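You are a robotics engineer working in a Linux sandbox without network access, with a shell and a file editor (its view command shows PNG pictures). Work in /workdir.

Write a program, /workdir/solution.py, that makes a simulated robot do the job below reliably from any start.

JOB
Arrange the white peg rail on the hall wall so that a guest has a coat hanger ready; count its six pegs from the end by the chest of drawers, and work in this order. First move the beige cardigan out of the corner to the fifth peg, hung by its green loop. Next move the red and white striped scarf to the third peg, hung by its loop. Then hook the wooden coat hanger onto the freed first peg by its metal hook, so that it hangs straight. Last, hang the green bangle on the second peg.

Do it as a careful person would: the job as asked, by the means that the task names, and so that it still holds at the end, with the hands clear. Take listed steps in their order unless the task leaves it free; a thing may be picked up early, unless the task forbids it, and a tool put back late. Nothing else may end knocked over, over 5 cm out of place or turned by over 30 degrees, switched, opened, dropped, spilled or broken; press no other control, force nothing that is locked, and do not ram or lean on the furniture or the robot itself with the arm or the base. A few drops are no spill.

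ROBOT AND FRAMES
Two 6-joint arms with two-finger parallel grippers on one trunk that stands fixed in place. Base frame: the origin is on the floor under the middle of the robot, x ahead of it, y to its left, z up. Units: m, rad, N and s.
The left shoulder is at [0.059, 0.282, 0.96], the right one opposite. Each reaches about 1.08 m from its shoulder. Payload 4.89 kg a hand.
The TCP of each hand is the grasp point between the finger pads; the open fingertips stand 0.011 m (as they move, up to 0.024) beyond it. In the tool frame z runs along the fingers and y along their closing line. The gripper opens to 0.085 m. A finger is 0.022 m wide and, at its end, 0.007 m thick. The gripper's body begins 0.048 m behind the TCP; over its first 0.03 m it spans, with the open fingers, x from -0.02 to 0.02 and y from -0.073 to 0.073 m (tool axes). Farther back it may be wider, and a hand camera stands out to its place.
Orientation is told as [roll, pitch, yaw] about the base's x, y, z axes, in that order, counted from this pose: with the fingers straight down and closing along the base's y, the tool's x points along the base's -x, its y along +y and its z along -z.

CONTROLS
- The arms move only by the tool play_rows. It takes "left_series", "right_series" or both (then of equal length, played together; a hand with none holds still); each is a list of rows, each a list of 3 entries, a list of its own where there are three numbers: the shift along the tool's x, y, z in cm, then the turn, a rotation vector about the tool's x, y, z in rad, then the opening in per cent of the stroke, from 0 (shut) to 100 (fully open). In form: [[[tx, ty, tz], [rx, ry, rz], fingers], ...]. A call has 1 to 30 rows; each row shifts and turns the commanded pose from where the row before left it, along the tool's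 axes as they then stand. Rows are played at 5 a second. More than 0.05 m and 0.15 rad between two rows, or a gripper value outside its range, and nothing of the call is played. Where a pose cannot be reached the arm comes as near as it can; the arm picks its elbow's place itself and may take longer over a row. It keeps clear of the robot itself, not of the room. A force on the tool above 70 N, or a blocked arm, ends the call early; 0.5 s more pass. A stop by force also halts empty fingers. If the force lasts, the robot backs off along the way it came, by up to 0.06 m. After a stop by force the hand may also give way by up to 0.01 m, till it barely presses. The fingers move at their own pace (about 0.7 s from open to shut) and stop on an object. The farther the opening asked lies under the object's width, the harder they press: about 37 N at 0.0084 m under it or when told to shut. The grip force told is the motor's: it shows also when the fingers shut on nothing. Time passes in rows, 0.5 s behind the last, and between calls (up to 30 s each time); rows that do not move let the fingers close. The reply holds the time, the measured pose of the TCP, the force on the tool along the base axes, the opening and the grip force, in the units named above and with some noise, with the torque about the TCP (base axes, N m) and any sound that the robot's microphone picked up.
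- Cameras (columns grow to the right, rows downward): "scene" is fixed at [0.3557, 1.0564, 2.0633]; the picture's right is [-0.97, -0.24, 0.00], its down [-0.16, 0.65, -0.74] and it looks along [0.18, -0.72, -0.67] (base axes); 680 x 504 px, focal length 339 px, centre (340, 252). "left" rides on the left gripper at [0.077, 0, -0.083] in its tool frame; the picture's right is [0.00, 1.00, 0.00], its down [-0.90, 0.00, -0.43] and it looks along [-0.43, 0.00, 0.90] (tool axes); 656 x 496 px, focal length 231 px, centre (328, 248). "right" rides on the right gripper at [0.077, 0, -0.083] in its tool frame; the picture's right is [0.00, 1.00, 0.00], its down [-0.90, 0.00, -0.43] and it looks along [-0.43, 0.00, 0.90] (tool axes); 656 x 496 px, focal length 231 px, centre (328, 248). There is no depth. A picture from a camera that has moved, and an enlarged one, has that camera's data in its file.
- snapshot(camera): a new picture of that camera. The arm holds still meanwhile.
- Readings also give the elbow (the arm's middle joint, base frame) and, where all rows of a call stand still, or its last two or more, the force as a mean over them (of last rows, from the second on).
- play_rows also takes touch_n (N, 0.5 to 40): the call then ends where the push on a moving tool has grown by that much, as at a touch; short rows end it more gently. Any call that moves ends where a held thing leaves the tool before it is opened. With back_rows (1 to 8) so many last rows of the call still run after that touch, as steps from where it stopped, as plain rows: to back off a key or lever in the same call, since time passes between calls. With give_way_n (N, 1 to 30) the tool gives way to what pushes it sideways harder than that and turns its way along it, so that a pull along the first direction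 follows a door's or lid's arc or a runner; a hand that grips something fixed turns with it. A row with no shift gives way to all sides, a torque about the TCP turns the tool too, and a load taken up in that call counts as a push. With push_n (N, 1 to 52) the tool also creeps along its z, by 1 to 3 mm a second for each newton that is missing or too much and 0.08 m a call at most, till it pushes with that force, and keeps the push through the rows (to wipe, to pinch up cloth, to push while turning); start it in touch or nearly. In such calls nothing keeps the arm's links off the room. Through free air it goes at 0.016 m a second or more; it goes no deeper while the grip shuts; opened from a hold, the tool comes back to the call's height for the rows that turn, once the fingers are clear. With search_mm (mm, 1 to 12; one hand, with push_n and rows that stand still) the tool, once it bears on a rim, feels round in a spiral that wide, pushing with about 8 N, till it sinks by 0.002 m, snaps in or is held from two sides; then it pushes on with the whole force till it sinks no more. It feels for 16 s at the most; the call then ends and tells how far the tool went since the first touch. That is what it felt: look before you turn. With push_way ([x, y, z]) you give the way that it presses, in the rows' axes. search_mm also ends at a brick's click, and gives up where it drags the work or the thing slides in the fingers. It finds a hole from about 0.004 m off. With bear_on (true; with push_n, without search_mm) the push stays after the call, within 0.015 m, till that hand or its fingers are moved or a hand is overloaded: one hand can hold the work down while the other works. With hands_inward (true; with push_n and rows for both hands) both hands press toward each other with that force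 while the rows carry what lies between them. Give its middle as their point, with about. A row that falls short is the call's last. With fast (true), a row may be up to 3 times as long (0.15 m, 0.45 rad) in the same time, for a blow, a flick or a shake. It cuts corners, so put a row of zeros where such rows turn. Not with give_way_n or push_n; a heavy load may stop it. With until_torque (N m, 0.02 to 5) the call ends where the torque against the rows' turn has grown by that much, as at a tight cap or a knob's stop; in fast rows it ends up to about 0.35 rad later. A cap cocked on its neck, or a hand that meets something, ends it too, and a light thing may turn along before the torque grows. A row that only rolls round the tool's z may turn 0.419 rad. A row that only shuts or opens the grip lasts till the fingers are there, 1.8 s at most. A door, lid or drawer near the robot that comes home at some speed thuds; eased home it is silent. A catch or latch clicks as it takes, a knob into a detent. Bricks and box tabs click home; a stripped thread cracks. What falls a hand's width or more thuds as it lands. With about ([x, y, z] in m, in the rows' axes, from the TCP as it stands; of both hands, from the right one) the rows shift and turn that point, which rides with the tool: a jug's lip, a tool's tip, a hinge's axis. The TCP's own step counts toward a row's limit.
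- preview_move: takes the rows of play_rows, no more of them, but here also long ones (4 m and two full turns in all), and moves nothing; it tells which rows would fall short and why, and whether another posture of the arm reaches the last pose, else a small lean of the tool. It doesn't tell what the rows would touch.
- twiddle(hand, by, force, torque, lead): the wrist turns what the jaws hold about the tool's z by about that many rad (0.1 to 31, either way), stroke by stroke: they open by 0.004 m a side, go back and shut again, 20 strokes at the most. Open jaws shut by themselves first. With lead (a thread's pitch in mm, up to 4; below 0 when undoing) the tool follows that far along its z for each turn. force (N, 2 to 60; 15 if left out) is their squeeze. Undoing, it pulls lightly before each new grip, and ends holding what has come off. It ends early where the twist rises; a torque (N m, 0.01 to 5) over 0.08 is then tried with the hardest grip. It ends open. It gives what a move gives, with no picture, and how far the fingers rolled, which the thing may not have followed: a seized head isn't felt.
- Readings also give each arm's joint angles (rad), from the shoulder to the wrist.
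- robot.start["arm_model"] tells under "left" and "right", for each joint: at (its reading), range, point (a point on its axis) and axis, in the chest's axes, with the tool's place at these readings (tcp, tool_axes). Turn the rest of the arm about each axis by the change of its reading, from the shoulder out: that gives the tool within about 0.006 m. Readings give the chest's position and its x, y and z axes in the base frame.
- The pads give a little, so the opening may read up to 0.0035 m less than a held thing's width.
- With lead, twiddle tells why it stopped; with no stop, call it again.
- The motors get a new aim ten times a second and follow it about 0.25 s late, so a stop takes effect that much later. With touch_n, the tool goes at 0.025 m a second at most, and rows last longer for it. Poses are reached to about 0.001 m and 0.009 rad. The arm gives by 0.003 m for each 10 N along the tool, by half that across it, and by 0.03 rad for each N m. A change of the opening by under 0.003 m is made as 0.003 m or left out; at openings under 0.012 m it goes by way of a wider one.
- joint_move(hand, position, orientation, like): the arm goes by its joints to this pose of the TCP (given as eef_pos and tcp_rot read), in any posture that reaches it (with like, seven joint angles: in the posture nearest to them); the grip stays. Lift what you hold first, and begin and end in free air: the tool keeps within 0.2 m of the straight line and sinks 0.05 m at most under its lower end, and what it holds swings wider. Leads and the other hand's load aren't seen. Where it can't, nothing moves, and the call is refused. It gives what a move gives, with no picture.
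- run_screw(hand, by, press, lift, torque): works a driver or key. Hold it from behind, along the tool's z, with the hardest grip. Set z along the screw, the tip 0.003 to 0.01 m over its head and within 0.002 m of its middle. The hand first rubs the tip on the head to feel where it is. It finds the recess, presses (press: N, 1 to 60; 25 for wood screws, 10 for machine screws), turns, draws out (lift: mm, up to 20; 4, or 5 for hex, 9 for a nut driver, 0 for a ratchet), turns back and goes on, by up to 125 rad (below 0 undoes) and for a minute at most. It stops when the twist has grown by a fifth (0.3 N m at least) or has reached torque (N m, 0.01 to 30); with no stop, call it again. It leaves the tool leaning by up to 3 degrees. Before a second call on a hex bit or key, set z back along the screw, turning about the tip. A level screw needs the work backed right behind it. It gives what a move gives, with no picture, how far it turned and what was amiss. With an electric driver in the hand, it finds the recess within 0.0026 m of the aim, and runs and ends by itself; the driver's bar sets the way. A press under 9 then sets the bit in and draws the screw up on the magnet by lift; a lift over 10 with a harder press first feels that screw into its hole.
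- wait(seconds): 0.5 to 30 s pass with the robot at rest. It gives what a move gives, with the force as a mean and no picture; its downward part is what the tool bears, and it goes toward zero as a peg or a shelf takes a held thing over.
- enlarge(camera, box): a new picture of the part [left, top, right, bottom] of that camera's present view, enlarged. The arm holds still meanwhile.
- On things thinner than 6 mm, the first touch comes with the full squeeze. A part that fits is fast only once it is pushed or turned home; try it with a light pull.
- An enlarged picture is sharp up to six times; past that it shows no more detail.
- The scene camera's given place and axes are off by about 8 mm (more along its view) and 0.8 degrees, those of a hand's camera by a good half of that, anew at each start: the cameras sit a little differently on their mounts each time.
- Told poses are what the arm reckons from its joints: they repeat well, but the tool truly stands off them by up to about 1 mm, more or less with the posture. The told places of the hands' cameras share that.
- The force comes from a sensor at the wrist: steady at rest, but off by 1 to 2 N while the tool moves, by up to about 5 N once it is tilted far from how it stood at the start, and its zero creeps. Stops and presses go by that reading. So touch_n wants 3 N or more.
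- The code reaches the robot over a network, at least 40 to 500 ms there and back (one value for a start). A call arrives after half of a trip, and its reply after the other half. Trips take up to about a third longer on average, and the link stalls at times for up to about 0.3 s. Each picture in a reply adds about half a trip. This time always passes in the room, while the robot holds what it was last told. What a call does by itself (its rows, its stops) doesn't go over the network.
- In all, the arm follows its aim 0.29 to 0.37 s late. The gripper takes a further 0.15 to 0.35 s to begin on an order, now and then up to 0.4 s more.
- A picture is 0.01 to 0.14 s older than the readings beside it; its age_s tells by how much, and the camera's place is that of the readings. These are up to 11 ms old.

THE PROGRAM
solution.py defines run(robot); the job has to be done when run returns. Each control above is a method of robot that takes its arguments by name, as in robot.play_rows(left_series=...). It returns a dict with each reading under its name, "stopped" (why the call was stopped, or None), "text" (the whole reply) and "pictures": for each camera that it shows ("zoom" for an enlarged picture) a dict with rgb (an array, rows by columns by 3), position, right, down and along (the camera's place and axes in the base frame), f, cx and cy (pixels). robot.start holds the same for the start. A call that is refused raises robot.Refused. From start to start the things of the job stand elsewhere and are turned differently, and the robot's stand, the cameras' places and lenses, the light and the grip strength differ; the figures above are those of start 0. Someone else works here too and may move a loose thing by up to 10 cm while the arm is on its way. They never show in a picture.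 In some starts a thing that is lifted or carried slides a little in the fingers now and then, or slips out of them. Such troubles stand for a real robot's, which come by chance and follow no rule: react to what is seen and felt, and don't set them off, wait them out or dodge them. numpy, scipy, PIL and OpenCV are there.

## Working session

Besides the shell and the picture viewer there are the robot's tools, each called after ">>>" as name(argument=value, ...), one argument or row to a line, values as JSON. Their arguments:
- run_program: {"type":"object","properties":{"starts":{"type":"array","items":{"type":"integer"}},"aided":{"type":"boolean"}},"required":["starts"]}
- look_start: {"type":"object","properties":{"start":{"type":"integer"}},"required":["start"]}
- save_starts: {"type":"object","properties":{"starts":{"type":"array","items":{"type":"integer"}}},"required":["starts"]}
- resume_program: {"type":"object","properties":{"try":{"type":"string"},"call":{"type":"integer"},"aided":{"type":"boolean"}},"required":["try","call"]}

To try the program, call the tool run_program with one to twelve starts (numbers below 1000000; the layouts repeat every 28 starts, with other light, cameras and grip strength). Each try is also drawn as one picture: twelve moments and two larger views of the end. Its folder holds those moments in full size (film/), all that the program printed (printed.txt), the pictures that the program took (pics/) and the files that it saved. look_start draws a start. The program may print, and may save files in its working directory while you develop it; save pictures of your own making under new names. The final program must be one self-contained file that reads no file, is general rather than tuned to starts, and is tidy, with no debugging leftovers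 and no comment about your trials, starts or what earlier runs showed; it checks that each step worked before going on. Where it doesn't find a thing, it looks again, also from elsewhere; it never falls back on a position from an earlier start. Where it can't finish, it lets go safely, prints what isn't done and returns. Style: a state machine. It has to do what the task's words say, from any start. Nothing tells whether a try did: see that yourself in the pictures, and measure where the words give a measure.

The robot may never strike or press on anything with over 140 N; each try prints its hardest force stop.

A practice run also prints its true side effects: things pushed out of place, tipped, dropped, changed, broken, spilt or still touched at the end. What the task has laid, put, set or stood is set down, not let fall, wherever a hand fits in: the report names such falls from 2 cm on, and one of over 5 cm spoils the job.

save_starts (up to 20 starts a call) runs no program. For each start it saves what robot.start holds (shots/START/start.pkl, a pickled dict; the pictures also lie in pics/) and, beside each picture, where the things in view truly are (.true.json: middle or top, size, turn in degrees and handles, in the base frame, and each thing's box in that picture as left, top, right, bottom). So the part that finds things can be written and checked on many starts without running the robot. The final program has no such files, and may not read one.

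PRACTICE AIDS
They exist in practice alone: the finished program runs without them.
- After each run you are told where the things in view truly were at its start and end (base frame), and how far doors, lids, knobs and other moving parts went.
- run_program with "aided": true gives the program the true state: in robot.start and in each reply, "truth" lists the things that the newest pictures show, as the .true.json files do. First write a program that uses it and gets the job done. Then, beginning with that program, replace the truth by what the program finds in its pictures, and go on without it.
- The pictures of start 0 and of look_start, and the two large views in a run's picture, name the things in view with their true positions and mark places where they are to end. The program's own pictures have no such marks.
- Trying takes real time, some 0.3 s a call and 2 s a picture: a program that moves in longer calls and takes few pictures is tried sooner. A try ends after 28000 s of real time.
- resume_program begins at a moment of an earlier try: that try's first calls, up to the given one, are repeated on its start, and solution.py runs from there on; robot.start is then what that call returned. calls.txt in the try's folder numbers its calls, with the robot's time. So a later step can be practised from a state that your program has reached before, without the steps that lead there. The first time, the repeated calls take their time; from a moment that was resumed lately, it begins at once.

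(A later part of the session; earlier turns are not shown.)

```bash
cd /workdir && wc -l src/*.py dev/*.py && cat src/a_base.py src/b_see.py
```

```text
   88 src/a_base.py
  192 src/b_see.py
  138 src/c_arm.py
  305 src/d_things.py
   95 src/e_job.py
   37 dev/ba.py
   15 dev/dr.py
   19 dev/e1.py
   28 dev/e2.py
   10 dev/e3.py
   18 dev/e4.py
   13 dev/e5.py
   27 dev/e6.py
   20 dev/e7.py
   22 dev/e8.py
   17 dev/e9.py
    6 dev/ed.py
   23 dev/geo.py
   28 dev/gm.py
   66 dev/gm2.py
   18 dev/hg.py
   13 dev/kin.py
   77 dev/lib0.py
   47 dev/log.py
   74 dev/m1.py
   30 dev/m2.py
   12 dev/m3.py
   13 dev/m4.py
    7 dev/mont.py
   18 dev/sm.py
   11 dev/t1.py
   13 dev/t2.py
   18 dev/t3.py
    5 dev/t4.py
   15 dev/t5.py
   24 dev/t6.py
   25 dev/t7.py
   10 dev/t8.py
   26 dev/tv.py
 1623 total
"""Arrange the hall peg rail: cardigan to peg 5, scarf to peg 3, hanger on peg 1, bangle on peg 2.

The robot faces the wall, so the pegs point along -x and are counted along -y. Places are in the
base frame and in metres; mm() marks measures given in millimetres. A pose is (position, axes).
The pose of a thing is that of its eye: the loop, hook or ring that goes over a peg.
"""
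from collections import Counter, namedtuple
from enum import Enum

import cv2
import numpy as np
from scipy import ndimage
from scipy.optimize import least_squares
from scipy.spatial.transform import Rotation

X, Y, Z = np.eye(3)
UNMOVED = np.zeros(3), np.eye(3)


def mm(*values):
    return np.array(values, float) / 1000


def unit(v):
    return v / np.linalg.norm(v, axis=-1, keepdims=True)


def turn(vector):
    return Rotation.from_rotvec(vector).as_matrix()


def turn_between(a, b):
    """The rotation vector, in the axes a, that takes them to the axes b."""
    return Rotation.from_matrix(a.T @ b).as_rotvec()


def about(axis, degrees):
    return turn(axis * np.radians(degrees))


def tool_axes(z, x):
    return np.column_stack([x, np.cross(z, x), z])


DOWN = tool_axes(-Z, -X)


def facing_wall(yaw=0, pitch=0, roll=0):
    """Tool axes that point at the wall, the camera below; a positive pitch points down."""
    return about(Z, yaw) @ about(Y, pitch) @ about(X, roll) @ tool_axes(X, -Z)


def on_wall(tilt):
    """The axes of a flat thing that faces the robot, y up but for the tilt."""
    return about(X, tilt) @ np.column_stack([-Y, Z, -X])


def compose(a, b):
    return a[0] + a[1] @ b[0], a[1] @ b[1]


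def inverse(pose):
    return -pose[1].T @ pose[0], pose[1].T


def backed(pose, distance):
    """The pose drawn back along the fingers."""
    return pose[0] - distance * pose[1][:, 2], pose[1]


def shifted(pose, shift):
    return pose[0] + shift, pose[1]


def fingertip(opening):
    """How far the fingertips stand beyond the TCP at this opening."""
    return np.sqrt(0.057 ** 2 - (opening / 2 - 0.0055) ** 2) - 0.0327


class Setback(Exception):
    """A step did not work."""


def require(condition, reason):
    if not condition:
        raise Setback(reason)


# -------------------------------------------------------------------------------------- seeing

class View:
    """A picture, with its camera's place corrected for how the camera sits on its mount."""

    def __init__(self, picture, mount):
        told = Rotation.from_matrix(np.column_stack([picture[k] for k in ("right", "down", "along")])).as_matrix()
        self.position, self.axes = compose((np.array(picture["position"]), told), mount)
        self.f, self.centre = picture["f"], np.array([picture["cx"], picture["cy"]]) - 0.5
        self.rgb = cv2.GaussianBlur(np.asarray(picture["rgb"], np.float32), (0, 0), 0.8)

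    def project(self, points):
        local = (points - self.position) @ self.axes
        return self.f * local[..., :2] / np.maximum(local[..., 2:], 1e-3) + self.centre


def sample(image, pixels, outside=np.nan):
    return ndimage.map_coordinates(image, [pixels[..., 1], pixels[..., 0]], order=1, cval=outside)


def ratio(rgb, a, b):
    return np.log((rgb[..., a] + 12) / (rgb[..., b] + 12))


def darkness(rgb):
    return -rgb[..., 1] / 255


def paleness(rgb):
    return rgb[..., 1] / 255 + ratio(rgb, 1, 0)


def whiteness(rgb):
    return rgb[..., 2] / 255


def redness(rgb):
    return ratio(rgb, 0, 1)


def brownness(rgb):
    return ratio(rgb, 0, 2)


def greenness(rgb):
    return ratio(rgb, 1, 0)


def edge(corners, radius=0, spacing=12):
    """Rows of (point, direction, radius) along an edge that is rounded by that radius, all in mm.

    Seen from the camera, the thing lies to the right of the way from corner to corner."""
    corners, rows = np.array(corners, float), []
    for a, b in zip(corners, corners[1:]):
        count = max(1, round(np.linalg.norm(b - a) / spacing))
        rows += [[*(a + (b - a) * (i + 0.5) / count), *(b - a), radius] for i in range(count)]
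    return np.array(rows) / 1000


def rod(corners, radius, spacing=12):
    return np.vstack([edge(corners, radius, spacing), edge(corners[::-1], radius, spacing)])


def circle(radius, count):
    angles = np.linspace(0, 2 * np.pi, count + 1)
    return radius * np.column_stack([np.sin(angles), np.cos(angles), 0 * angles])


def placed(outline, pose):
    return np.hstack([pose[0] + outline[:, :3] @ pose[1].T, outline[:, 3:6] @ pose[1].T, outline[:, 6:]])


def gripper_outline():
    """The open gripper, in the axes of its camera."""
    half = np.array([
        [12.2, -71.5, -58.2, 12.2, -73.6, -42.1], [12.2, -72.8, -37.0, 12.1, -71.1, -35.2],
        [7.1, -67.3, -33.3, 6.9, -61.8, -31.1], [12.2, -56.3, -33.7, 12.0, -54.5, -29.7],
        [7.2, -55.9, -20.7, 6.8, -56.0, -10.0], [10.9, -49.2, -2.1, 10.95, -49.1, 5.7],
        [10.0, -48.5, 9.0, 9.8, -43.3, 9.2], [8.6, -42.6, 10.5, -8.3, -42.6, 10.9],
        [-10.9, -42.7, 6.4, -10.9, -42.7, -22.7], [16.9, -31.55, -46.5, 17.1, -24.2, -55.1],
        [7.9, -20.3, -51.5, 7.5, -16.65, -49.5], [10.2, -15.4, -50.1, 10.3, -15.4, -48.55],
        [10.2, -14.5, -48.27, 10.2, -8.35, -48.26], [10.2, -6.8, -48.56, 10.3, -0.84, -50.2]]).reshape(-1, 2, 3)
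    pieces = np.vstack([half, half[:, ::-1] * [1, -1, 1]])
    outline = np.vstack([edge(piece, spacing=np.linalg.norm(piece[1] - piece[0]) / 4) for piece in pieces])
    camera = mm(76.5, 0, -83), about(Y, -25.48) @ about(Z, 90)
    return placed(outline, inverse(camera))


def board_outline():
    """The rail's board, measured from the middle of the top of peg 1."""
    corners = [(39.5, 62.5, 28), (39.5, -687.5, 28), (39.5, -687.5, -61), (39.5, 62.5, -61), (39.5, 62.5, 28)]
    return np.vstack([edge(corners[i:i + 2], spacing=7 if i % 2 else 30) for i in range(4)])


def hanger_outline():
    """The hanger's wood, measured from the middle of its hook: x along its bar, y up."""
    top = [(-211, -162), (-158, -134), (-78, -91), (-43, -72), (-28, -65), (-14, -60.5), (0, -59.5)]
    under = [(188, -172.5), (122, -142), (82, -121), (62, -110.5), (41, -103.5), (20, -101.5), (0, -101)]
    top, under = ([(x, y, 0) for x, y in half] + [(-x, y, 0) for x, y in half[-2::-1]] for half in (top, under))
    return np.vstack([edge(top, 5), edge(under, 5), rod([(-195, -196.8, 0), (195, -196.8, 0)], 5.7, 24)])


GRIPPER, BOARD = gripper_outline(), board_outline()


def silhouette(view, outline, pose):
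    """The outline's points as the camera sees them, and their outward normals in the picture."""
    centres, directions, radii = np.hsplit(placed(outline, pose), (3, 6))
    outward = unit(np.cross(directions, centres - view.position))
    return centres + radii * outward, unit(outward @ view.axes[:, :2])


def grid(half_size, step):
    """Shifts that fill a box, given in mm."""
    ticks = [np.arange(-(h // step), h // step + 1) * step for h in half_size]
    return np.stack(np.meshgrid(*ticks), -1).reshape(-1, 3) / 1000


def search(views, shade, outline, poses, shifts, blur):
    """Of the poses, each under all the shifts, the one where the shade falls off across the outline best."""
    slopes = []
    for view in views:
        slope = np.dstack(np.gradient(cv2.GaussianBlur(-shade(view.rgb), (0, 0), blur))[::-1])
        size = np.linalg.norm(slope, axis=2, keepdims=True)
        slopes.append(slope / np.hypot(size, 3 * np.median(size) + 1e-4))
    found = []
    for pose in poses:
        score = 0
        for view, slope in zip(views, slopes):
            points, normals = silhouette(view, outline, pose)
            pixels = view.project(points + shifts[:, None]).astype(np.float32)
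            score += np.einsum("spk,pk->s", cv2.remap(slope, pixels, None, cv2.INTER_LINEAR), normals)
        found.append((shifted(pose, shifts[score.argmax()]), score.max() / len(outline) / len(views)))
    return max(found, key=lambda candidate: candidate[1])


def find_edges(image, pixels, normals, reach):
    """The steepest fall of the image along each normal: its pixel, and whether it is distinct."""
    steps = np.arange(-reach - 0.5, reach + 0.6, 0.25)
    profile = sample(image, pixels[:, None] + normals[:, None] * steps[:, None])
    fall, steps = np.nan_to_num(profile[:, :-4] - profile[:, 4:]), steps[2:-2]
    peak, peak_at = fall.max(1, keepdims=True), steps[fall.argmax(1)][:, None]
    weight = np.maximum(fall - 0.6 * peak, 1e-9) * (abs(steps - peak_at) < 2)
    offset = (weight @ steps / weight.sum(1))[:, None]
    return pixels + normals * offset, (peak[:, 0] > 0.012) & (abs(peak_at[:, 0]) < reach)


def fit(views, shade, outline, pose, play, reaches):
    """Lay the outline on the edges near it; play is the likely shift (mm) and turn (mrad) on its axes.

    Gives the pose and the share of the outline that then lies on an edge."""
    images, play = [shade(view.rgb) for view in views], mm(*play)

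    def moved(x):
        return compose(pose, (x[:3] * play[:3], turn(x[3:6] * play[3:])))

    def misses(x):
        gaps = [np.sum((view.project(silhouette(view, outline, moved(x))[0]) - pixels) * normals, 1)[distinct]
                for view, (pixels, distinct, normals) in zip(views, edges)]
        return np.concatenate(gaps) + 0.5 * x[6]

    def cost(x):
        gaps = misses(x) / (0.12 * reach)
        return np.concatenate([np.sign(gaps) * np.sqrt(2 * np.log1p(gaps ** 2 / 2)), x])

    best = np.zeros(7)
    for reach in reaches:
        edges = []
        for view, image in zip(views, images):
            points, normals = silhouette(view, outline, moved(best))
            edges.append((*find_edges(image, view.project(points), normals, reach), normals))
        best = least_squares(cost, best, max_nfev=30).x
    return moved(best), np.sum(abs(misses(best)) < 0.4 * reach) / len(outline) / len(views)


def mount_of(view):
    """How the camera sits on its mount, from the open gripper's outline before the wall; and how sure."""
    told = view.position, view.axes
    poses = [shifted(told, shift) for shift in grid((0, 0, 21), 1.5) @ view.axes.T]
    pose, _ = search([view], darkness, GRIPPER, poses, grid((11, 11, 0), 0.7) @ view.axes.T, 2.5)
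    pose, share = fit([view], darkness, GRIPPER, pose, (3, 3, 5, 5, 5, 5), (7, 4, 3, 2))
    return compose(inverse(pose), told), share


def rail_in(views):
    """The top of peg 1, from views of the wall; and how sure."""
    poses = [(np.array([x, 0.15, 1.56]), np.eye(3)) for x in np.arange(0.62, 1.05, 0.008)]
    pose, score = search(views, whiteness, BOARD, poses, grid((0, 280, 90), 4), 1.5)
    pose, _ = fit(views, whiteness, BOARD, pose, (20, 20, 20, 0, 0, 0), (6, 5))
    return pose[0], score
```

```bash
cd /workdir && cat src/c_arm.py src/e_job.py
```

```text
# ---------------------------------------------------------------------------------------- arms

Posture = namedtuple("Posture", "stretch roll zero_roll")


class Arm:
    """One arm with its gripper and its camera. Both arms share the dict of readings."""

    STROKE = 0.085
    MAX_STRETCH = 0.8155
    MAX_ROLL = np.radians(166)

    def __init__(self, robot, name, readings):
        self.robot, self.name, self.readings = robot, name, readings
        self.side = 1 if name == "left" else -1
        self.base = np.array([0.06, 0.42 * self.side, 0.96])
        self.asked = self.STROKE
        self.mount = UNMOVED

    def read(self, what):
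        return np.array(self.readings[f"{self.name}_{what}"])

    @property
    def pose(self):
        return self.read("eef_pos"), Rotation.from_euler("xyz", self.read("tcp_rot")).as_matrix() @ DOWN

    @property
    def opening(self):
        return float(self.read("opening"))

    def picture(self):
        return self.robot.snapshot(camera=self.name)["pictures"][self.name]

    def look(self):
        return View(self.picture(), self.mount)

    def posture(self, pose):
        """How the arm stands for this pose of the tool."""
        position, axes = pose
        wrist = position - 0.242 * axes[:, 2]
        x, y, _ = wrist - self.base
        azimuth = np.arctan2(y, x) + self.side * np.arcsin(min(1, 0.134 / np.hypot(x, y)))
        across = np.array([-np.sin(azimuth), np.cos(azimuth), 0])
        zero_roll = unit(np.cross(across, axes[:, 2]))
        forearm_end = wrist + 0.1 * zero_roll + self.side * 0.134 * across
        roll = np.arctan2(-zero_roll @ axes[:, 1], zero_roll @ axes[:, 0])
        return Posture(np.linalg.norm(forearm_end - self.base), roll, zero_roll)

    def strain(self, *poses):
        """How far the worst of the poses lies beyond the arm's reach or the wrist's roll; 0 if none does."""
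        return max(max(0, p.stretch - self.MAX_STRETCH, abs(p.roll) - self.MAX_ROLL) for p in map(self.posture, poses))

    def rolled(self, position, z, roll):
        """The pose with the fingers along z and the wrist at this roll."""
        zero_roll = self.posture((position, tool_axes(z, z))).zero_roll
        return position, tool_axes(z, turn(roll * z) @ zero_roll)

    def play(self, rows, **options):
        """Play rows; False if they were stopped."""
        for first in range(0, len(rows), 30):
            series = {f"{self.name}_series": rows[first:first + 30]}
            self.readings.update(self.robot.play_rows(**series, **options))
            if self.readings["stopped"]:
                return False
        return True

    def row(self, shift=(0, 0, 0), rotation=(0, 0, 0)):
        return [[100 * float(s) for s in shift], [float(r) for r in rotation], 100 * self.asked / self.STROKE]

    def rows(self, poses, speed):
        position, axes = self.pose
        rows = []
        for target, target_axes in poses:
            shift, rotation = target - position, turn_between(axes, target_axes)
            count = int(max(np.linalg.norm(shift), 0.32 * np.linalg.norm(rotation)) / (0.2 * speed)) + 1
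            for _ in range(count):
                rows.append(self.row(axes.T @ shift / count, rotation / count))
                axes = axes @ turn(rotation / count)
            position = target
        return rows

    def is_at(self, pose, within=0.004):
        position, axes = self.pose
        return np.linalg.norm(pose[0] - position) < within and np.linalg.norm(turn_between(axes, pose[1])) < 0.05

    def move(self, *poses, speed=0.22):
        """Go in straight lines through free air."""
        if not self.play(self.rows(poses, speed)) or not self.is_at(poses[-1], 0.015):
            raise Setback(f"the {self.name} arm did not get through: {self.readings['stopped'] or 'out of reach'}")

    def feel(self, *poses, touch=5, speed=0.025):
        """Go slowly and stop at a touch; True if the last pose was reached."""
        untouched = self.play(self.rows(poses, speed), touch_n=touch)
        return self.is_at(poses[-1], 0.008 if untouched else 0.003)

    def withdraw(self, distance):
        require(self.feel(backed(self.pose, distance), touch=6) or not self.readings["stopped"],
                f"the {self.name} hand is caught")

    def thread(self, *poses, touch=5):
        """Feel along a narrow way; at a touch, go back along it and tell False."""
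        passed = [self.pose]
        for pose in poses:
            if not self.feel(pose, touch=touch):
                require(self.feel(*passed[::-1], touch=15), f"the {self.name} hand is caught")
                return False
            passed.append(pose)
        return True

    def sweep(self, start, *poses):
        """Close-set poses along a long way, with the wrist rolling within its range."""
        way = []
        for end in poses:
            first, last = self.posture(start).roll, self.posture(end).roll
            tip = np.arccos(np.clip(start[1][:, 2] @ end[1][:, 2], -1, 1))
            count = int(max(np.linalg.norm(end[0] - start[0]) / 0.04, np.hypot(last - first, tip) / 0.11)) + 1
            for t in np.arange(1, count + 1) / count:
                z = unit((1 - t) * start[1][:, 2] + t * end[1][:, 2])
                way.append(self.rolled((1 - t) * start[0] + t * end[0], z, (1 - t) * first + t * last))
            start = end
        return way

    def travel(self, *poses):
        self.move(*self.sweep(self.pose, *poses))

    def grip(self, opening):
        self.asked = opening
        self.play([self.row()])

    def force(self, lower=0):
        """The force on the tool at rest, after a small step down."""
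        self.play([self.row(-lower * Z @ self.pose[1])] + [self.row()] * 3)
        return self.read("force")

    def settle(self, borne):
        """Lower what is held in small steps until something takes this much force off the hand; else False."""
        free = self.force()
        return any((self.force(lower=0.0015) - free)[2] > borne for _ in range(15))


# ------------------------------------------------------------------------------- state machine

State = Enum("State", "SURVEY TAKE HANG CHECK REVIEW LET_GO PUT_BACK SET_DOWN FINISH END")


class Job:
    """Each state is a method that returns the next state, or raises a Setback."""

    ATTEMPTS = 6
    AFTER_SETBACK = {State.SURVEY: State.SURVEY, State.TAKE: State.LET_GO, State.HANG: State.PUT_BACK,
                     State.CHECK: State.CHECK, State.REVIEW: State.REVIEW, State.LET_GO: State.LET_GO,
                     State.PUT_BACK: State.SET_DOWN, State.SET_DOWN: State.LET_GO, State.FINISH: State.END}

    def __init__(self, robot):
        self.robot, self.hall = robot, Hall(robot)
        self.things = [kind(self.hall) for kind in (Cardigan, Scarf, Hanger, Bangle)]
        self.to_do = list(self.things)
        self.visits = Counter()

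    @property
    def thing(self):
        return self.to_do[0] if self.to_do else None

    def run(self):
        state = State.SURVEY
        while state is not State.END:
            self.visits[state, self.thing] += 1
            if self.visits[state, self.thing] > self.ATTEMPTS:
                state = State.FINISH
            try:
                state = getattr(self, state.name.lower())()
            except (Setback, self.robot.Refused) as reason:
                print(f"{state.name} {self.thing.NAME if self.thing else 'all'}: {reason}")
                state = self.AFTER_SETBACK[state]
        for thing in self.to_do:
            print(f"Not done: the {thing.NAME} does not hang on peg {thing.GOAL}.")

    def survey(self):
        self.hall.survey(aside=0.05 * ((self.visits[State.SURVEY, self.thing] - 1) % 3))
        return State.TAKE

    def take(self):
        self.thing.take()
        return State.HANG

    def hang(self):
        self.thing.hang()
        return State.CHECK

    def check(self):
        if not self.thing.is_done():
            return self.again()
        self.to_do.pop(0)
        return State.TAKE if self.to_do else State.REVIEW

    def review(self):
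        """See that the later steps have not disturbed the earlier ones."""
        self.to_do = [thing for thing in self.things[:-1] if not thing.is_done()]
        return self.again() if self.to_do else State.FINISH

    def let_go(self):
        self.thing.release()
        return self.again()

    def put_back(self):
        self.thing.arm.force()
        if self.thing.is_held():
            self.thing.arm.withdraw(0.08)
            self.thing.put_back()
        else:
            self.thing.release()
        return State.CHECK

    def set_down(self):
        """Lower what is still held until something bears it."""
        if self.thing.is_held():
            self.thing.arm.feel(shifted(self.thing.arm.pose, -0.8 * Z))
        self.thing.release()
        return State.CHECK

    def finish(self):
        if self.hall.rail is not None:
            for arm in self.hall.arms:
                self.hall.park(arm)
        return State.END

    def again(self):
        """A garment is sought in new views of the wall; a loose thing is sought as it is taken."""
        return State.SURVEY if isinstance(self.thing, Garment) else State.TAKE


def run(robot):
    Job(robot).run()
```

```bash
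cd /workdir && cat src/d_things.py
```

```text
# ---------------------------------------------------------------------------------------- hall

class Hall:
    """The two arms, and what they have seen of the wall."""

    def __init__(self, robot):
        readings = dict(robot.start)
        self.left, self.right = self.arms = Arm(robot, "left", readings), Arm(robot, "right", readings)
        self.rail, self.views = None, []

    def peg(self, number, x=0, y=0, z=0):
        """A place given in mm from the top of this peg."""
        return self.rail + mm(x, y - 125 * (number - 1), z)

    def survey(self, aside):
        """Find the rail, with each hand looking at the wall from two heights."""
        views = []
        for arm, y in ((self.left, 0.12 + aside), (self.right, -0.25 + aside)):
            arm.asked = arm.STROKE
            arm.travel((mm(440, 340 * arm.side, 1300), facing_wall(0, 60)),
                       (np.array([0.5, y, 1.46]), facing_wall(0, -5)))
            low = arm.picture()
            arm.travel((np.array([0.5, y, 1.68]), facing_wall(0, 8)))
            high = arm.picture()
            mount, share = mount_of(View(high, UNMOVED))
            require(share > 0.6, f"the {arm.name} camera does not see its gripper well")
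            arm.mount = mount
            views.append([View(low, mount), View(high, mount)])
        rail, score = rail_in(views[0] + views[1])
        require(score > 0.4, "the rail is not in sight")
        self.rail, self.views = rail, views

    def park(self, arm):
        pose = self.peg(1, -240, 250 if arm is self.left else -500, -60), facing_wall()
        if not arm.is_at(pose):
            arm.travel(pose)

    def make_room_for(self, arm):
        self.park(self.right if arm is self.left else self.left)

    def views_of_peg(self, arm, number):
        """Pairs of views of this peg, each pair with a new viewpoint."""
        self.make_room_for(arm)
        side, views = 1 if arm is self.left or number > 3 else -1, []
        for y, z in ((200, 10), (30, 10), (170, -50), (0, -50)):
            arm.travel((self.peg(number, -200, side * y, z), facing_wall(-15 * side, 10 + z / 5)))
            views.append(arm.look())
            if len(views) > 1:
                yield views[-2:]

    def views_of_chest(self):
        """Views of the top of the chest of drawers, each from a new place."""
        self.make_room_for(self.left)
        for x, y, pitch in ((-240, 450, 98), (-170, 300, 90), (-280, 600, 104)):
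            self.left.travel((self.peg(1, x, y, -360), facing_wall(0, pitch)))
            yield self.left.look()


# -------------------------------------------------------------------------------------- things

class Thing:
    """Something to hang up. Each kind gives its measures:

    NAME, GOAL   what it is called, and the peg it belongs on
    OUTLINE      its edges; SHADE tells them from the wall, and HUNG lists the axes it may hang with
    OPEN, WIDTH  the opening that clears it, and the range of openings of a good grip
    WAY          its poses from before a peg onto it, measured from the peg
    BORNE        the change of force (N) that shows that the peg bears it
    """

    DETOURS = mm((0, 0, 0), (-4, 0, 5), (0, 0, -4), (-8, -5, 9), (3, 5, 3))

    def __init__(self, hall):
        self.hall, self.arm = hall, hall.left
        self.grasp = None  # the tool's pose, measured from the thing
        self.hung = None  # the pose in which it was last seen on its own peg

    def way(self, peg, detour=0):
        """The tool's poses that bring the thing onto this peg."""
        return [compose(shifted(step, self.hall.peg(peg) + detour), self.grasp) for step in self.WAY]

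    def spot(self, views, peg):
        poses = [(self.hall.peg(peg, -3, 0, -27), axes) for axes in self.HUNG]
        return search(views, self.SHADE, self.OUTLINE, poses, grid((42, 10, 8), 2), 1.2)

    def pose_on(self, peg):
        """How the thing hangs on this peg; None if it is not there."""
        for views in self.hall.views_of_peg(self.arm, peg):
            pose, score = self.spot(views, peg)
            if score > 0.45:
                return fit(views, self.SHADE, self.OUTLINE, pose, (4, 4, 4, 40, 40, 40), (4, 3))[0]
        return None

    def is_done(self):
        self.hung = self.pose_on(self.GOAL)
        return self.hung is not None

    def is_held(self):
        return self.arm.asked == 0 and self.arm.opening > 0.002

    def grip(self):
        self.arm.grip(0)
        require(self.WIDTH[0] < self.arm.opening < self.WIDTH[1], "the fingers did not get a good grip")

    def release(self):
        self.arm.grip(self.OPEN)
        self.arm.withdraw(0.11)

    def unhook(self, peg, pose):
        """Take the thing, which hangs there in this pose, off a peg."""
        arm, at = self.arm, compose(pose, self.grasp)
        arm.asked = self.OPEN
        arm.travel(backed(at, 0.12), backed(at, 0.07))
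        require(arm.feel(at, touch=7), "the fingers met something on their way in")
        self.grip()
        for detour in self.DETOURS:
            if arm.feel(shifted(at, 0.007 * Z), touch=12) and arm.thread(*self.way(peg, detour)[-2::-1], touch=7):
                return
            require(self.is_held(), "it left the fingers")
        arm.feel(at, touch=12)
        raise Setback("it does not come off its peg")

    def hook_on(self, peg):
        """Pass the eye over the peg, lower it until the peg bears it, and let go."""
        for detour in self.DETOURS:
            before, *way, home = self.way(peg, detour)
            self.arm.move(before, speed=0.07)
            if self.arm.thread(*way):
                self.arm.feel(home)
                if self.arm.settle(self.BORNE):
                    return self.release()
                require(self.arm.feel(*way[::-1], before, touch=12), "it caught on the peg")
            require(self.is_held(), "it left the fingers")
        raise Setback("it does not go onto the peg")


class Garment(Thing):
    """Moved from peg to peg, held across its loop."""

    HUNG = [about(Z, yaw) for yaw in (-15, 0, 15)]
    OPEN = Arm.STROKE

    def __init__(self, hall):
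        super().__init__(hall)
        self.source = self.target = None

    def cost(self, plan):
        """Pegs left to go after this move, and much more for what the arm cannot reach."""
        arm, grasp, target = plan
        poses = [compose(shifted(self.WAY[-1], self.hall.peg(peg)), grasp) for peg in (self.source, target)]
        return abs(self.GOAL - target) + 100 * arm.strain(*poses)

    def take(self):
        self.source = max(range(1, 7), key=lambda peg: max(self.spot(pair, peg)[1] for pair in self.hall.views))
        plans = [(arm, grasp, target) for arm, grasp in self.grasps() for target in self.STOPS]
        self.arm, self.grasp, self.target = min(plans, key=self.cost)
        pose = self.pose_on(self.source)
        require(pose is not None, "its loop is not on the rail")
        self.unhook(self.source, (pose[0], np.eye(3)))

    def hang(self):
        self.hook_on(self.target)

    def put_back(self):
        self.hook_on(self.source)

    def is_done(self):
        """The loop has to lie behind the crest of the knob."""
        return super().is_done() and self.hung[0][0] > self.hall.rail[0] - 0.037


class Cardigan(Garment):
    NAME, GOAL, STOPS = "cardigan", 5, (5,)
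    OUTLINE = rod([(19, -14, -19), (11.5, -15, -1), (-7, -15.5, 23), (-10, -11, 34), (-8, -1, 39),
                   (-11, 12, 32), (-4, 15.5, 17.5), (10.5, 14.5, 3), (18.5, 13, -19)], 2, 6)
    SHADE = staticmethod(greenness)
    WIDTH, BORNE = mm(54, 74), 3.6
    WAY = [(mm(*eye), np.eye(3)) for eye in ((-85, -4, -16), (-28, -4, -16), (-14, 0, -22))]

    def grasps(self):
        """Only the right arm reaches the corner; it comes in askew to keep off the side wall."""
        return [(self.hall.right, (mm(-4, 0, -2), facing_wall(-10)))]


class Scarf(Garment):
    NAME, GOAL, STOPS = "scarf", 3, (3, 2)
    OUTLINE = np.vstack([rod([(-23.5, -18.5, -19), (-16.5, -16.5, 0), (-7, -13.5, 15), (-5.5, -10, 22)], 2.2, 6),
                         rod([(-23, 10, -19), (-10.5, 17, 4), (-5, 16.5, 16.5), (-6, 13.5, 23)], 2.2, 6)])
    SHADE = staticmethod(redness)
    WIDTH, BORNE = mm(48, 70), 2.6
    WAY = [(mm(*eye), np.eye(3)) for eye in ((-84, 3, -9), (-32, 3, -10), (-20, 0, -19))]

    def grasps(self):
        """Either arm, coming in from its own side."""
        return [(arm, (mm(-14, 13 * arm.side, -2), facing_wall(-25 * arm.side, -6))) for arm in self.hall.arms]


class LooseThing(Thing):
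    """Picked off the chest of drawers by the left arm.

    LYING lists the axes it may lie with, and CHEST_SHADE tells it from the chest's top."""

    def __init__(self, hall):
        super().__init__(hall)
        self.picked_at = None

    def find(self):
        poses = [(self.hall.peg(1, -230, 510, -756.5), axes) for axes in self.LYING]
        for view in self.hall.views_of_chest():
            pose, score = search([view], self.CHEST_SHADE, self.OUTLINE, poses, grid((300, 460, 0), self.STEP), self.STEP / 3)
            if score > 0.58:
                return fit([view], self.CHEST_SHADE, self.OUTLINE, pose, (10, 10, 0, 0, 0, 50), (5, 3))[0]
        raise Setback("it is not on the chest of drawers")

    def take(self):
        pose = self.hung or self.find()
        self.grasp = min(self.grasps(pose), key=lambda grasp: self.arm.strain(compose(pose, grasp)))
        if self.hung:
            self.unhook(self.GOAL, pose)
        else:
            self.pick(pose)

    def pick(self, pose):
        """Look again from close by, feel for the chest's top, and grip just above it."""
        arm = self.arm
        arm.asked = self.OPEN
        arm.travel(*self.way_down(compose(pose, self.grasp)))
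        view = arm.look()
        pose, score = search([view], self.CHEST_SHADE, self.OUTLINE, [pose], grid((9, 9, 0), 1.5), 2.5)
        require(score > 0.33, "it is no longer where it lay")
        pose, _ = fit([view], self.CHEST_SHADE, self.OUTLINE, pose, (4, 4, 0, 0, 0, 20), (8, 5))
        at = compose(pose, self.grasp)
        arm.feel(shifted(at, 0.025 * Z), shifted(at, 0.007 * Z))
        arm.feel(shifted(at, -0.012 * Z), touch=4, speed=0.008)
        self.picked_at = shifted(arm.pose, (fingertip(self.WIDTH.mean()) - fingertip(self.OPEN) + 0.0005) * Z)
        require(self.picked_at[0][2] < at[0][2] + 0.006, "the fingers came down on something")
        arm.move(self.picked_at)
        self.grip()

    @staticmethod
    def way_down(at):
        """Two poses over a grasp; they slant, as the mirror stands out from the wall."""
        return shifted(at, mm(-40, 0, 140)), shifted(at, 0.05 * Z)

    def carry(self, *poses):
        """Roll the wrist over the middle of the chest, where there is room to swing, then go on."""
        arm, room = self.arm, self.hall.peg(1, -270, 360, -490)
        arm.travel(*[arm.rolled(room, -Z, arm.posture(pose).roll) for pose in (arm.pose, poses[0])], *poses)

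    def measure_grasp(self):
        """See how the thing sits in the fingers now."""
        tool, view, outline = self.arm.pose, self.arm.look(), placed(self.OUTLINE, inverse(self.grasp))
        poses = [(tool[0], tool[1] @ about(Y, pivot)) for pivot in range(-21, 22, 3)]
        pose, score = search([view], self.SHADE, outline, poses, grid((12, 0, 4), 2) @ tool[1].T, 4)
        require(score > 0.2, "it sits badly in the fingers")
        pose, _ = fit([view], self.SHADE, outline, pose, (4, 1.5, 2, 40, 80, 40), (12, 8, 5))
        self.grasp = compose(self.grasp, compose(inverse(pose), tool))

    def hang(self):
        if not self.hung:
            before = self.way(self.GOAL)[0]
            self.arm.move(*self.way_down(self.picked_at)[::-1], speed=0.07)
            self.carry((self.hall.peg(1, -240, 280, -100), before[1]), backed(before, 0.07), before)
        self.measure_grasp()
        self.hook_on(self.GOAL)

    def put_back(self):
        self.carry(*self.way_down(self.picked_at))
        self.arm.feel(self.picked_at)
        self.release()


class Hanger(LooseThing):
    """It goes on tilted, to pass the scarf, and is levelled close to the board, behind the scarf."""

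    NAME, GOAL = "coat hanger", 1
    OUTLINE, SHADE, CHEST_SHADE, STEP = hanger_outline(), staticmethod(brownness), staticmethod(paleness), 8
    LYING = [about(Z, yaw) for yaw in range(0, 360, 4)]
    HUNG = [on_wall(tilt) for tilt in range(-16, 17, 2)]
    OPEN, WIDTH, BORNE = 0.058, mm(31, 43), 2.1
    WAY = [(mm(*eye), on_wall(tilt)) for *eye, tilt in (
        (-110, 0, -4, 26), (-12, 0, -6, 26), (31, 0, -22, 26), (31, 1, -22, 17), (31, 2, -22, 8), (31, 2, -22, 0))]

    def grasps(self, _):
        """Across one shoulder, the camera toward the hook or away from it."""
        return [(mm(-72, -101.7, 16.5), tool_axes(-Z, about(Z, angle) @ X)) for angle in (28, 208)]

    def is_done(self):
        """Its bar has to be level."""
        return super().is_done() and abs(self.hung[1][2, 0]) < np.sin(np.radians(5))


class Bangle(LooseThing):
    NAME, GOAL = "bangle", 2
    OUTLINE, SHADE, CHEST_SHADE, STEP = rod(circle(32.5, 20), 5), staticmethod(greenness), staticmethod(greenness), 4.5
    LYING, HUNG = [np.eye(3)], [about(Z, yaw) @ on_wall(0) for yaw in range(-45, 46, 15)]
    OPEN, WIDTH, BORNE = 0.024, mm(2.5, 14), 1.6
    WAY = [(mm(*eye), facing_wall(-26, -5, 120) @ tool_axes(-Z, Y).T)
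           for eye in ((-100, 0, -10), (-38, 0, -12), (-16, 0, -24))]

    def grasps(self, pose):
        """By its near side; close to the wall, the hand leans away from it."""
        lean = np.interp(pose[0][0] - self.hall.rail[0], (-0.04, 0.02), (0, -9))
        return [(mm(-32, 0, 19), about(Y, lean) @ tool_axes(-Z, Y))]
```

```bash
cd /workdir && cat dev/log.py dev/sm.py dev/sl.sh dev/tv.py dev/build.sh dev/dr.py; ls; ls runs 2>/dev/null | tail -20; python dev/sm.py 031
```

```text
# ---- logging harness
import sys as _sys, time as _time
np.set_printoptions(precision=1,suppress=True,linewidth=200)
_LOG=open('log.txt','w'); _S={}
def _log(*a): print(*a,file=_LOG,flush=True)
def _rel(p): return np.round((np.array(p)-_S['P1'])*1000,1) if 'P1' in _S else np.round(np.array(p)*1000,1)
def _who(n=2):
    f=_sys._getframe(n); o=[]
    while f and f.f_code.co_name!='run': o.append(f.f_code.co_name); f=f.f_back
    return '<'.join(x for x in o[:3] if x[0]!='<')
def _truth():
    j=_S['job']; rd=j.hall.left.readings
    if 'truth' not in rd or not j.thing: return ''
    t={t['name']:t for t in rd['truth']}.get({'coat hanger':'wooden hanger'}.get(j.thing.NAME,j.thing.NAME))
    return f"| true {_rel(t['centre'])} {t['yaw']} {t['tilt']} h{(t['foot_top_z'][1]-t['foot_top_z'][0])*1000:.0f}" if t else ''
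def _wrap(f):
    def g(*a,**k):
        r=f(*a,**k); w=_who()
        _log('   ',f.__name__,w,f'{r[1]:.2f}',*(() if 'mount' in w else (_rel(r[0][0]),np.degrees(Rotation.from_matrix(r[0][1]).as_euler('xyz')),_truth() if f.__name__=='fit' else '')))
        return r
    return g
search,fit=_wrap(search),_wrap(fit)
_play=Arm.play
def _p(self,rows,**o):
    r=_play(self,rows,**o); rd=self.readings; _S['n']=_S.get('n',0)+(len(rows)+29)//30
    _log(_S['n'],f"{rd['time']:.0f}s",self.name[0],_who(),_rel(self.pose[0]),'F',self.read('force'),f'op {self.opening*1000:.1f}',_truth(),('STOP '+rd['stopped'][:70]) if rd['stopped'] else '',rd.get('sound') or '')
    return r
Arm.play=_p
_pic=Arm.picture
def _pc(self):
    _S['n']+=1; _log(_S['n'],'picture',self.name); return _pic(self)
Arm.picture=_pc
_mg=LooseThing.measure_grasp
def _m(self):
    g=self.grasp; _mg(self); d=compose(inverse(self.grasp),g); p=compose(self.arm.pose,inverse(self.grasp))
    _log('    slide',d[0]*1000,np.degrees(turn_between(np.eye(3),d[1])),'middle',_rel(compose(p,(mm(0,-86.5*(self.GOAL==1),0),np.eye(3)))[0]),_truth())
LooseThing.measure_grasp=_m
_sv=Hall.survey
def _s(self,aside):
    _sv(self,aside)
    _S['P1']=np.array([round((self.rail[0]-.746)/.05)*.05+.746,round((self.rail[1]-.0425)/.05)*.05+.0425,1.563]); _log('RAIL',_rel(self.rail))
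    import pickle; pickle.dump([_S['P1'],self.rail]+[a.mount for a in self.arms],open('cal.pkl','wb'))
Hall.survey=_s
def run(robot):
    _S['job']=Job(robot); _S['job'].run()
import sys,glob,re
num=r'-?\d+\.?\d*'
for d in sorted(sum((glob.glob(f'/workdir/runs/{a}*') for a in sys.argv[1:]),[])):
    o=[]; last=None; peak=0
    for l in open(d+'/log.txt'):
        v=[[float(x) for x in re.findall(num,b)] for b in re.findall(r'\[([^\]]*)\]',l)]; w=l.split(); I=lambda a:','.join(f'{x:.0f}' for x in a)
        if w[0]=='RAIL': o.append('R'+I(v[0]))
        elif w[0]=='search' and ('pose_on' in w[1] or w[1].startswith(('find','pick','measure'))):
            if 'review' not in l: o.append({'s':'','f':'f','p':'p','m':'m'}[w[1][0]]+w[2][1:])
        elif w[0]=='fit' and 'pose_on' in w[1] and 'review' not in w[1]: p=v[0]; o.append(f"({p[0]:.0f},{(p[1]+62)%125-62:.0f},{p[2]:.0f}"+(f" t{v[1][1]:.1f} {w[-1]}" if p[1]>-60 and 'is_done' in w[1] else '')+')')
        elif w[0]=='slide': o.append(f'slide[{I(v[0])} {I(v[1])}]'+(f'e[{I([a-b for a,b in zip(v[2],v[3])])}]' if len(v)>3 else ''))
        elif len(w)>3 and w[3].startswith('grip<grip'): o.append('G'+w[w.index('op')+1])
        elif len(w)>3 and w[3].startswith('force<settle'):
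            if 'hook_on' in w[3]: f0=v[1]; z0=v[0][2]
            last=f'S{z0-v[0][2]:.0f}/{v[1][2]-f0[2]:.0f}N'
        elif last: o.append(last); last=None
        if 'STOP' in l and 'feel<pick' not in l: o.append(f'STOP@{w[0]}:{w[3]}')
    print(d.split('/')[-1],' '.join(o))
# show log: dir from to
sed -E 's/ +/ /g; s/\[ /[/g; s/\. / /g; s/\.\]/]/g; s/STOP .{0,20}/STOP /' runs/$1/log.txt | awk -v a=$2 -v b=$3 '/^[0-9]/{n=$1} n>=a&&n<=b' | grep -v -e picture -e 'travel<views' -e 'travel<park' | cut -c1-190
import sys,glob,pickle,time,json,os
exec(open('/workdir/src/a_base.py').read()+open('/workdir/src/b_see.py').read())
from PIL import Image
np.set_printoptions(precision=1,suppress=True,linewidth=200)
I0=(np.zeros(3),np.eye(3))
def things(s): return {t['name']:t for c in('scene','left','right') for t in json.load(open(f'/workdir/shots/{s%28}/pics/000_{c}.true.json'))['things']}
def P1of(s):
    p=np.array(things(s)['left peg rail hook']['top']); p[1]=round((p[1]-.0425)/.05)*.05+.0425; return p
def ld(f): return pickle.load(open(f,'rb'))['pic']
def draw(view,items,scale=1):
    im=cv2.resize(np.clip(view.rgb,0,255).astype(np.uint8),None,fx=scale,fy=scale,interpolation=cv2.INTER_CUBIC)
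    for o,pose in items:
        for q in view.project(silhouette(view,o,pose)[0]):
            if abs(q).max()<3000: cv2.circle(im,(int((q[0]+.5)*scale),int((q[1]+.5)*scale)),1,(0,0,255),-1)
    return im
def sheet(ims,cols,w=400,out='/workdir/pics/a.png'):
    ims=[cv2.resize(i,(w,int(w*i.shape[0]/i.shape[1])),interpolation=cv2.INTER_AREA) for i in ims]
    while len(ims)%cols: ims.append(ims[0]*0)
    Image.fromarray(np.vstack([np.hstack(ims[i:i+cols]) for i in range(0,len(ims),cols)])).save(out)
exec(open('/workdir/src/c_arm.py').read()+open('/workdir/src/d_things.py').read())
def runviews(d):
    P1,rail,ml,mr=pickle.load(open(d+'/cal.pkl','rb')); V=[]
    for f in sorted(glob.glob(d+'/pics/*.json'))[3:]:
        if 'true' in f: continue
        P=json.load(open(f)); P['rgb']=np.array(Image.open(f[:-4]+'png').convert('RGB')); v=View(P,ml if 'left' in f else mr); v.name=os.path.basename(f)[:-5]; V.append(v)
    return P1,rail,V
cd /workdir; cat src/a_base.py src/b_see.py <(echo) src/c_arm.py src/d_things.py src/e_job.py $1 > solution.py; python -c "import ast;ast.parse(open('solution.py').read())"
import sys,glob,re,numpy as np
num=r'-?\d+\.?\d*'
for d in sorted(sum((glob.glob(f'/workdir/runs/{a}*') for a in sys.argv[1:]),[])):
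    o=''; ref=None; n=0
    for l in open(d+'/log.txt'):
        w=l.split()
        if not w[0].isdigit() or len(w)<5: continue
        v=[np.array([float(x) for x in re.findall(num,b)]) for b in re.findall(r'\[([^\]]*)\]',l)]
        if len(v)<3 or len(v[2])<3: continue
        if w[3].startswith('grip<grip<unhook'): ref=v[2]-v[0]; o+=' |'+','.join(f'{x:.0f}' for x in (v[0][0],(v[0][1]+62)%125-62,v[0][2])); prev=None
        if 'release' in w[3] or 'settle' in w[3]: ref=None
        if ref is not None:
            cur=(round((v[2]-v[0]-ref)[2]),float(w[w.index('op')+1]),float(l.split(']')[3].split()[0]),float(l.split(']')[3].split()[1]))
            if prev is None or max(abs(a-b) for a,b in zip(cur,prev))>1.5: o+=f' {w[0]}:{cur}'; prev=cur
    print(d.split('/')[-1],o)
dev
pics
runs
shots
solution.py
src
start0
tab.py
028_start4
028_start5
029_start14
029_start2
029_start20
029_start5
029_start9
030_start14
030_start2
030_start20
030_start5
030_start9
031_start14
031_start2
031_start35
031_start36
031_start38
031_start39
031_start40
031_start41
031_start14 R-1,-0,1 .86 (-27,-0,-27) G63.9 STOP@22:feel<hook_on<hang S10/7N .77 (-15,1,-32) .98 (-16,-2,-28) G57.3 S10/4N .99 (-15,2,-29) f.88 p.68 G37.2 m.37 slide[0,-1,-2 -2,-3,-1]e[-0,1,1] S9/4N .71 (35,4,-28 t-0.9 h238) f.97 p.93 G9.6 m.59 slide[5,1,-3 -1,-19,-1]e[-4,2,0] STOP@130:feel<put_back<put_back .22 .22 .21 f.98 p.94 G4.3 m.55 slide[-3,1,-1 -1,3,1]e[-2,-2,-0] S1/3N .79 (-4,-1,-31) .76 (-16,2,-32) .99 (-15,2,-29) .75 (34,2,-28 t-0.6 -89.2])
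031_start2 R-2,1,0 .86 (-27,0,-27) G63.8 S11/6N .78 (-13,3,-34) .98 (-14,0,-28) G58.5 S5/4N .97 (-16,3,-27) f.88 p.61 G37.2 m.25 slide[-2,-1,-5 -0,-4,-1]e[0,1,1] S8/4N .73 (40,2,-29 t-1.9 h249) f.91 p.90 G4.9 STOP@105:move<travel<carry .24 .23 .19 f.95 p.91 G5.3 m.74 slide[-3,2,1 0,3,1]e[-3,-2,-0] S5/3N .77 (-18,7,-32) .76 (-13,3,-34) .97 (-16,3,-27) .72 (40,2,-28 t-1.9 -91.3])
031_start35 R-1,-0,1 .83 (-28,-0,-28) G64.4 S12/4N .73 (-14,2,-35) .97 (-16,-1,-27) G58.4 S5/4N .93 (-18,3,-26) f.86 p.59 G37.2 m.43 slide[0,-1,1 -1,-0,-0]e[-0,0,1] S8/3N .84 (31,0,-28 t-0.4 h238) f.69 p.90 G0.0 f.63 p.92 G7.6 m.76 slide[4,-0,-5 -0,1,-1]e[-4,5,2] S3/2N .82 (-19,4,-31) .71 (-13,2,-36) .95 (-17,3,-26) .85 (30,-1,-27 t-0.2 -88.7])
031_start36 R-1,-1,-1 .85 (-27,-1,-29) G64.0 S10/8N .76 (-16,1,-34) .97 (-16,-1,-27) G59.2 S8/4N .97 (-18,3,-28) f.88 p.46 G37.1 m.38 slide[-1,-1,1 -1,0,-1]e[-0,1,3] S6/5N .81 (32,-2,-28 t0.0 h236) f.79 p.11 f.80 p.87 G9.5 m.74 slide[-3,2,-3 -0,4,-0]e[-5,-2,0] S2/5N .83 (10,-3,-33) .75 (-16,1,-34) .97 (-18,3,-28) .82 (30,-2,-28 t0.1 -88.8])
031_start38 R-0,1,-1 .67 (-25,1,-29) G64.8 S9/7N .71 (-15,4,-35) .98 (-13,-0,-28) G58.3 S4/3N .97 (-14,3,-28) f.78 p.54 G37.5 m.39 slide[-1,-1,2 -1,0,-0]e[1,2,1] S7/4N .77 (31,2,-29 t-0.4 h237) f.97 p.92 G6.5 m.74 slide[-2,2,-2 0,4,1]e[-2,-2,-1] S3/2N .78 (-18,6,-32) .67 (-15,4,-34) .97 (-15,3,-28) .77 (29,2,-29 t-0.3 -88.7])
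031_start39 R-1,1,-1 .68 (-26,-0,-29) G63.9 S11/6N .70 (-10,3,-38) .98 (-13,-0,-28) G58.5 S2/3N .98 (-15,4,-28) f.89 p.44 G36.7 m.26 slide[8,1,-1 3,-24,-1]e[-12,6,1] S1/3N .70 (-17,-0,-22 t-0.4 h237) f.98 p.91 G5.6 STOP@105:feel<put_back<put_back .27 .23 .20 f.79 p.91 G5.6 STOP@124:move<hang<hang .25 .23 .21 f.96 p.11 f.95 p.93 G8.3 .26 .23 .24 f.96 p.91 G5.6 STOP@184:move<travel<carry .26 .22 .24 f.45 f.37 f.44
031_start40 R-1,0,-1 .76 (-27,0,-28) G63.9 S9/8N .69 (-15,2,-34) .96 (-14,-1,-28) G58.8 S5/8N .94 (-18,4,-27) f.92 p.54 G37.2 STOP@73:move<travel<carry .07 .04 .06 f.91 p.53 G36.9 STOP@93:move<hang<hang .06 .03 .06 f.93 p.53 G36.9 STOP@113:move<hang<hang .06 .04 .07 f.86 p.51 G37.2 STOP@133:move<hang<hang .06 .04 .06 f.93 p.52 G37.2 m.36 slide[6,-1,2 -2,4,-0]e[-4,-4,1] S5/4N .77 (36,4,-28 t-3.5 h260) f.97 p.92 G7.5 m.53 slide[6,-0,-6 -4,0,-0]e[-4,6,0] S2/3N .78 (-16,7,-32) .71 (-14,2,-34) .94 (-18,4,-27) .76 (36,6,-28 t-3.8 -86.9])
031_start41 R-1,1,-0 .80 (-27,1,-28) G64.0 STOP@22:feel<hook_on<hang S6/6N .67 (-18,4,-32) .97 (-13,0,-28) G58.3 S5/7N .96 (-17,5,-27) f.82 p.59 G37.6 m.32 slide[12,0,2 3,6,0]e[-12,-13,0] STOP@77:feel<thread<hook_on STOP@79:feel<thread<hook_on STOP@81:feel<withdraw<put_back STOP@87:feel<set_down .25 .30 .29 f.48 f.38 f.33 f.46 f.38 f.33 f.47 f.36 f.33 f.47 f.38 f.34 f.47 f.37 f.33
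```

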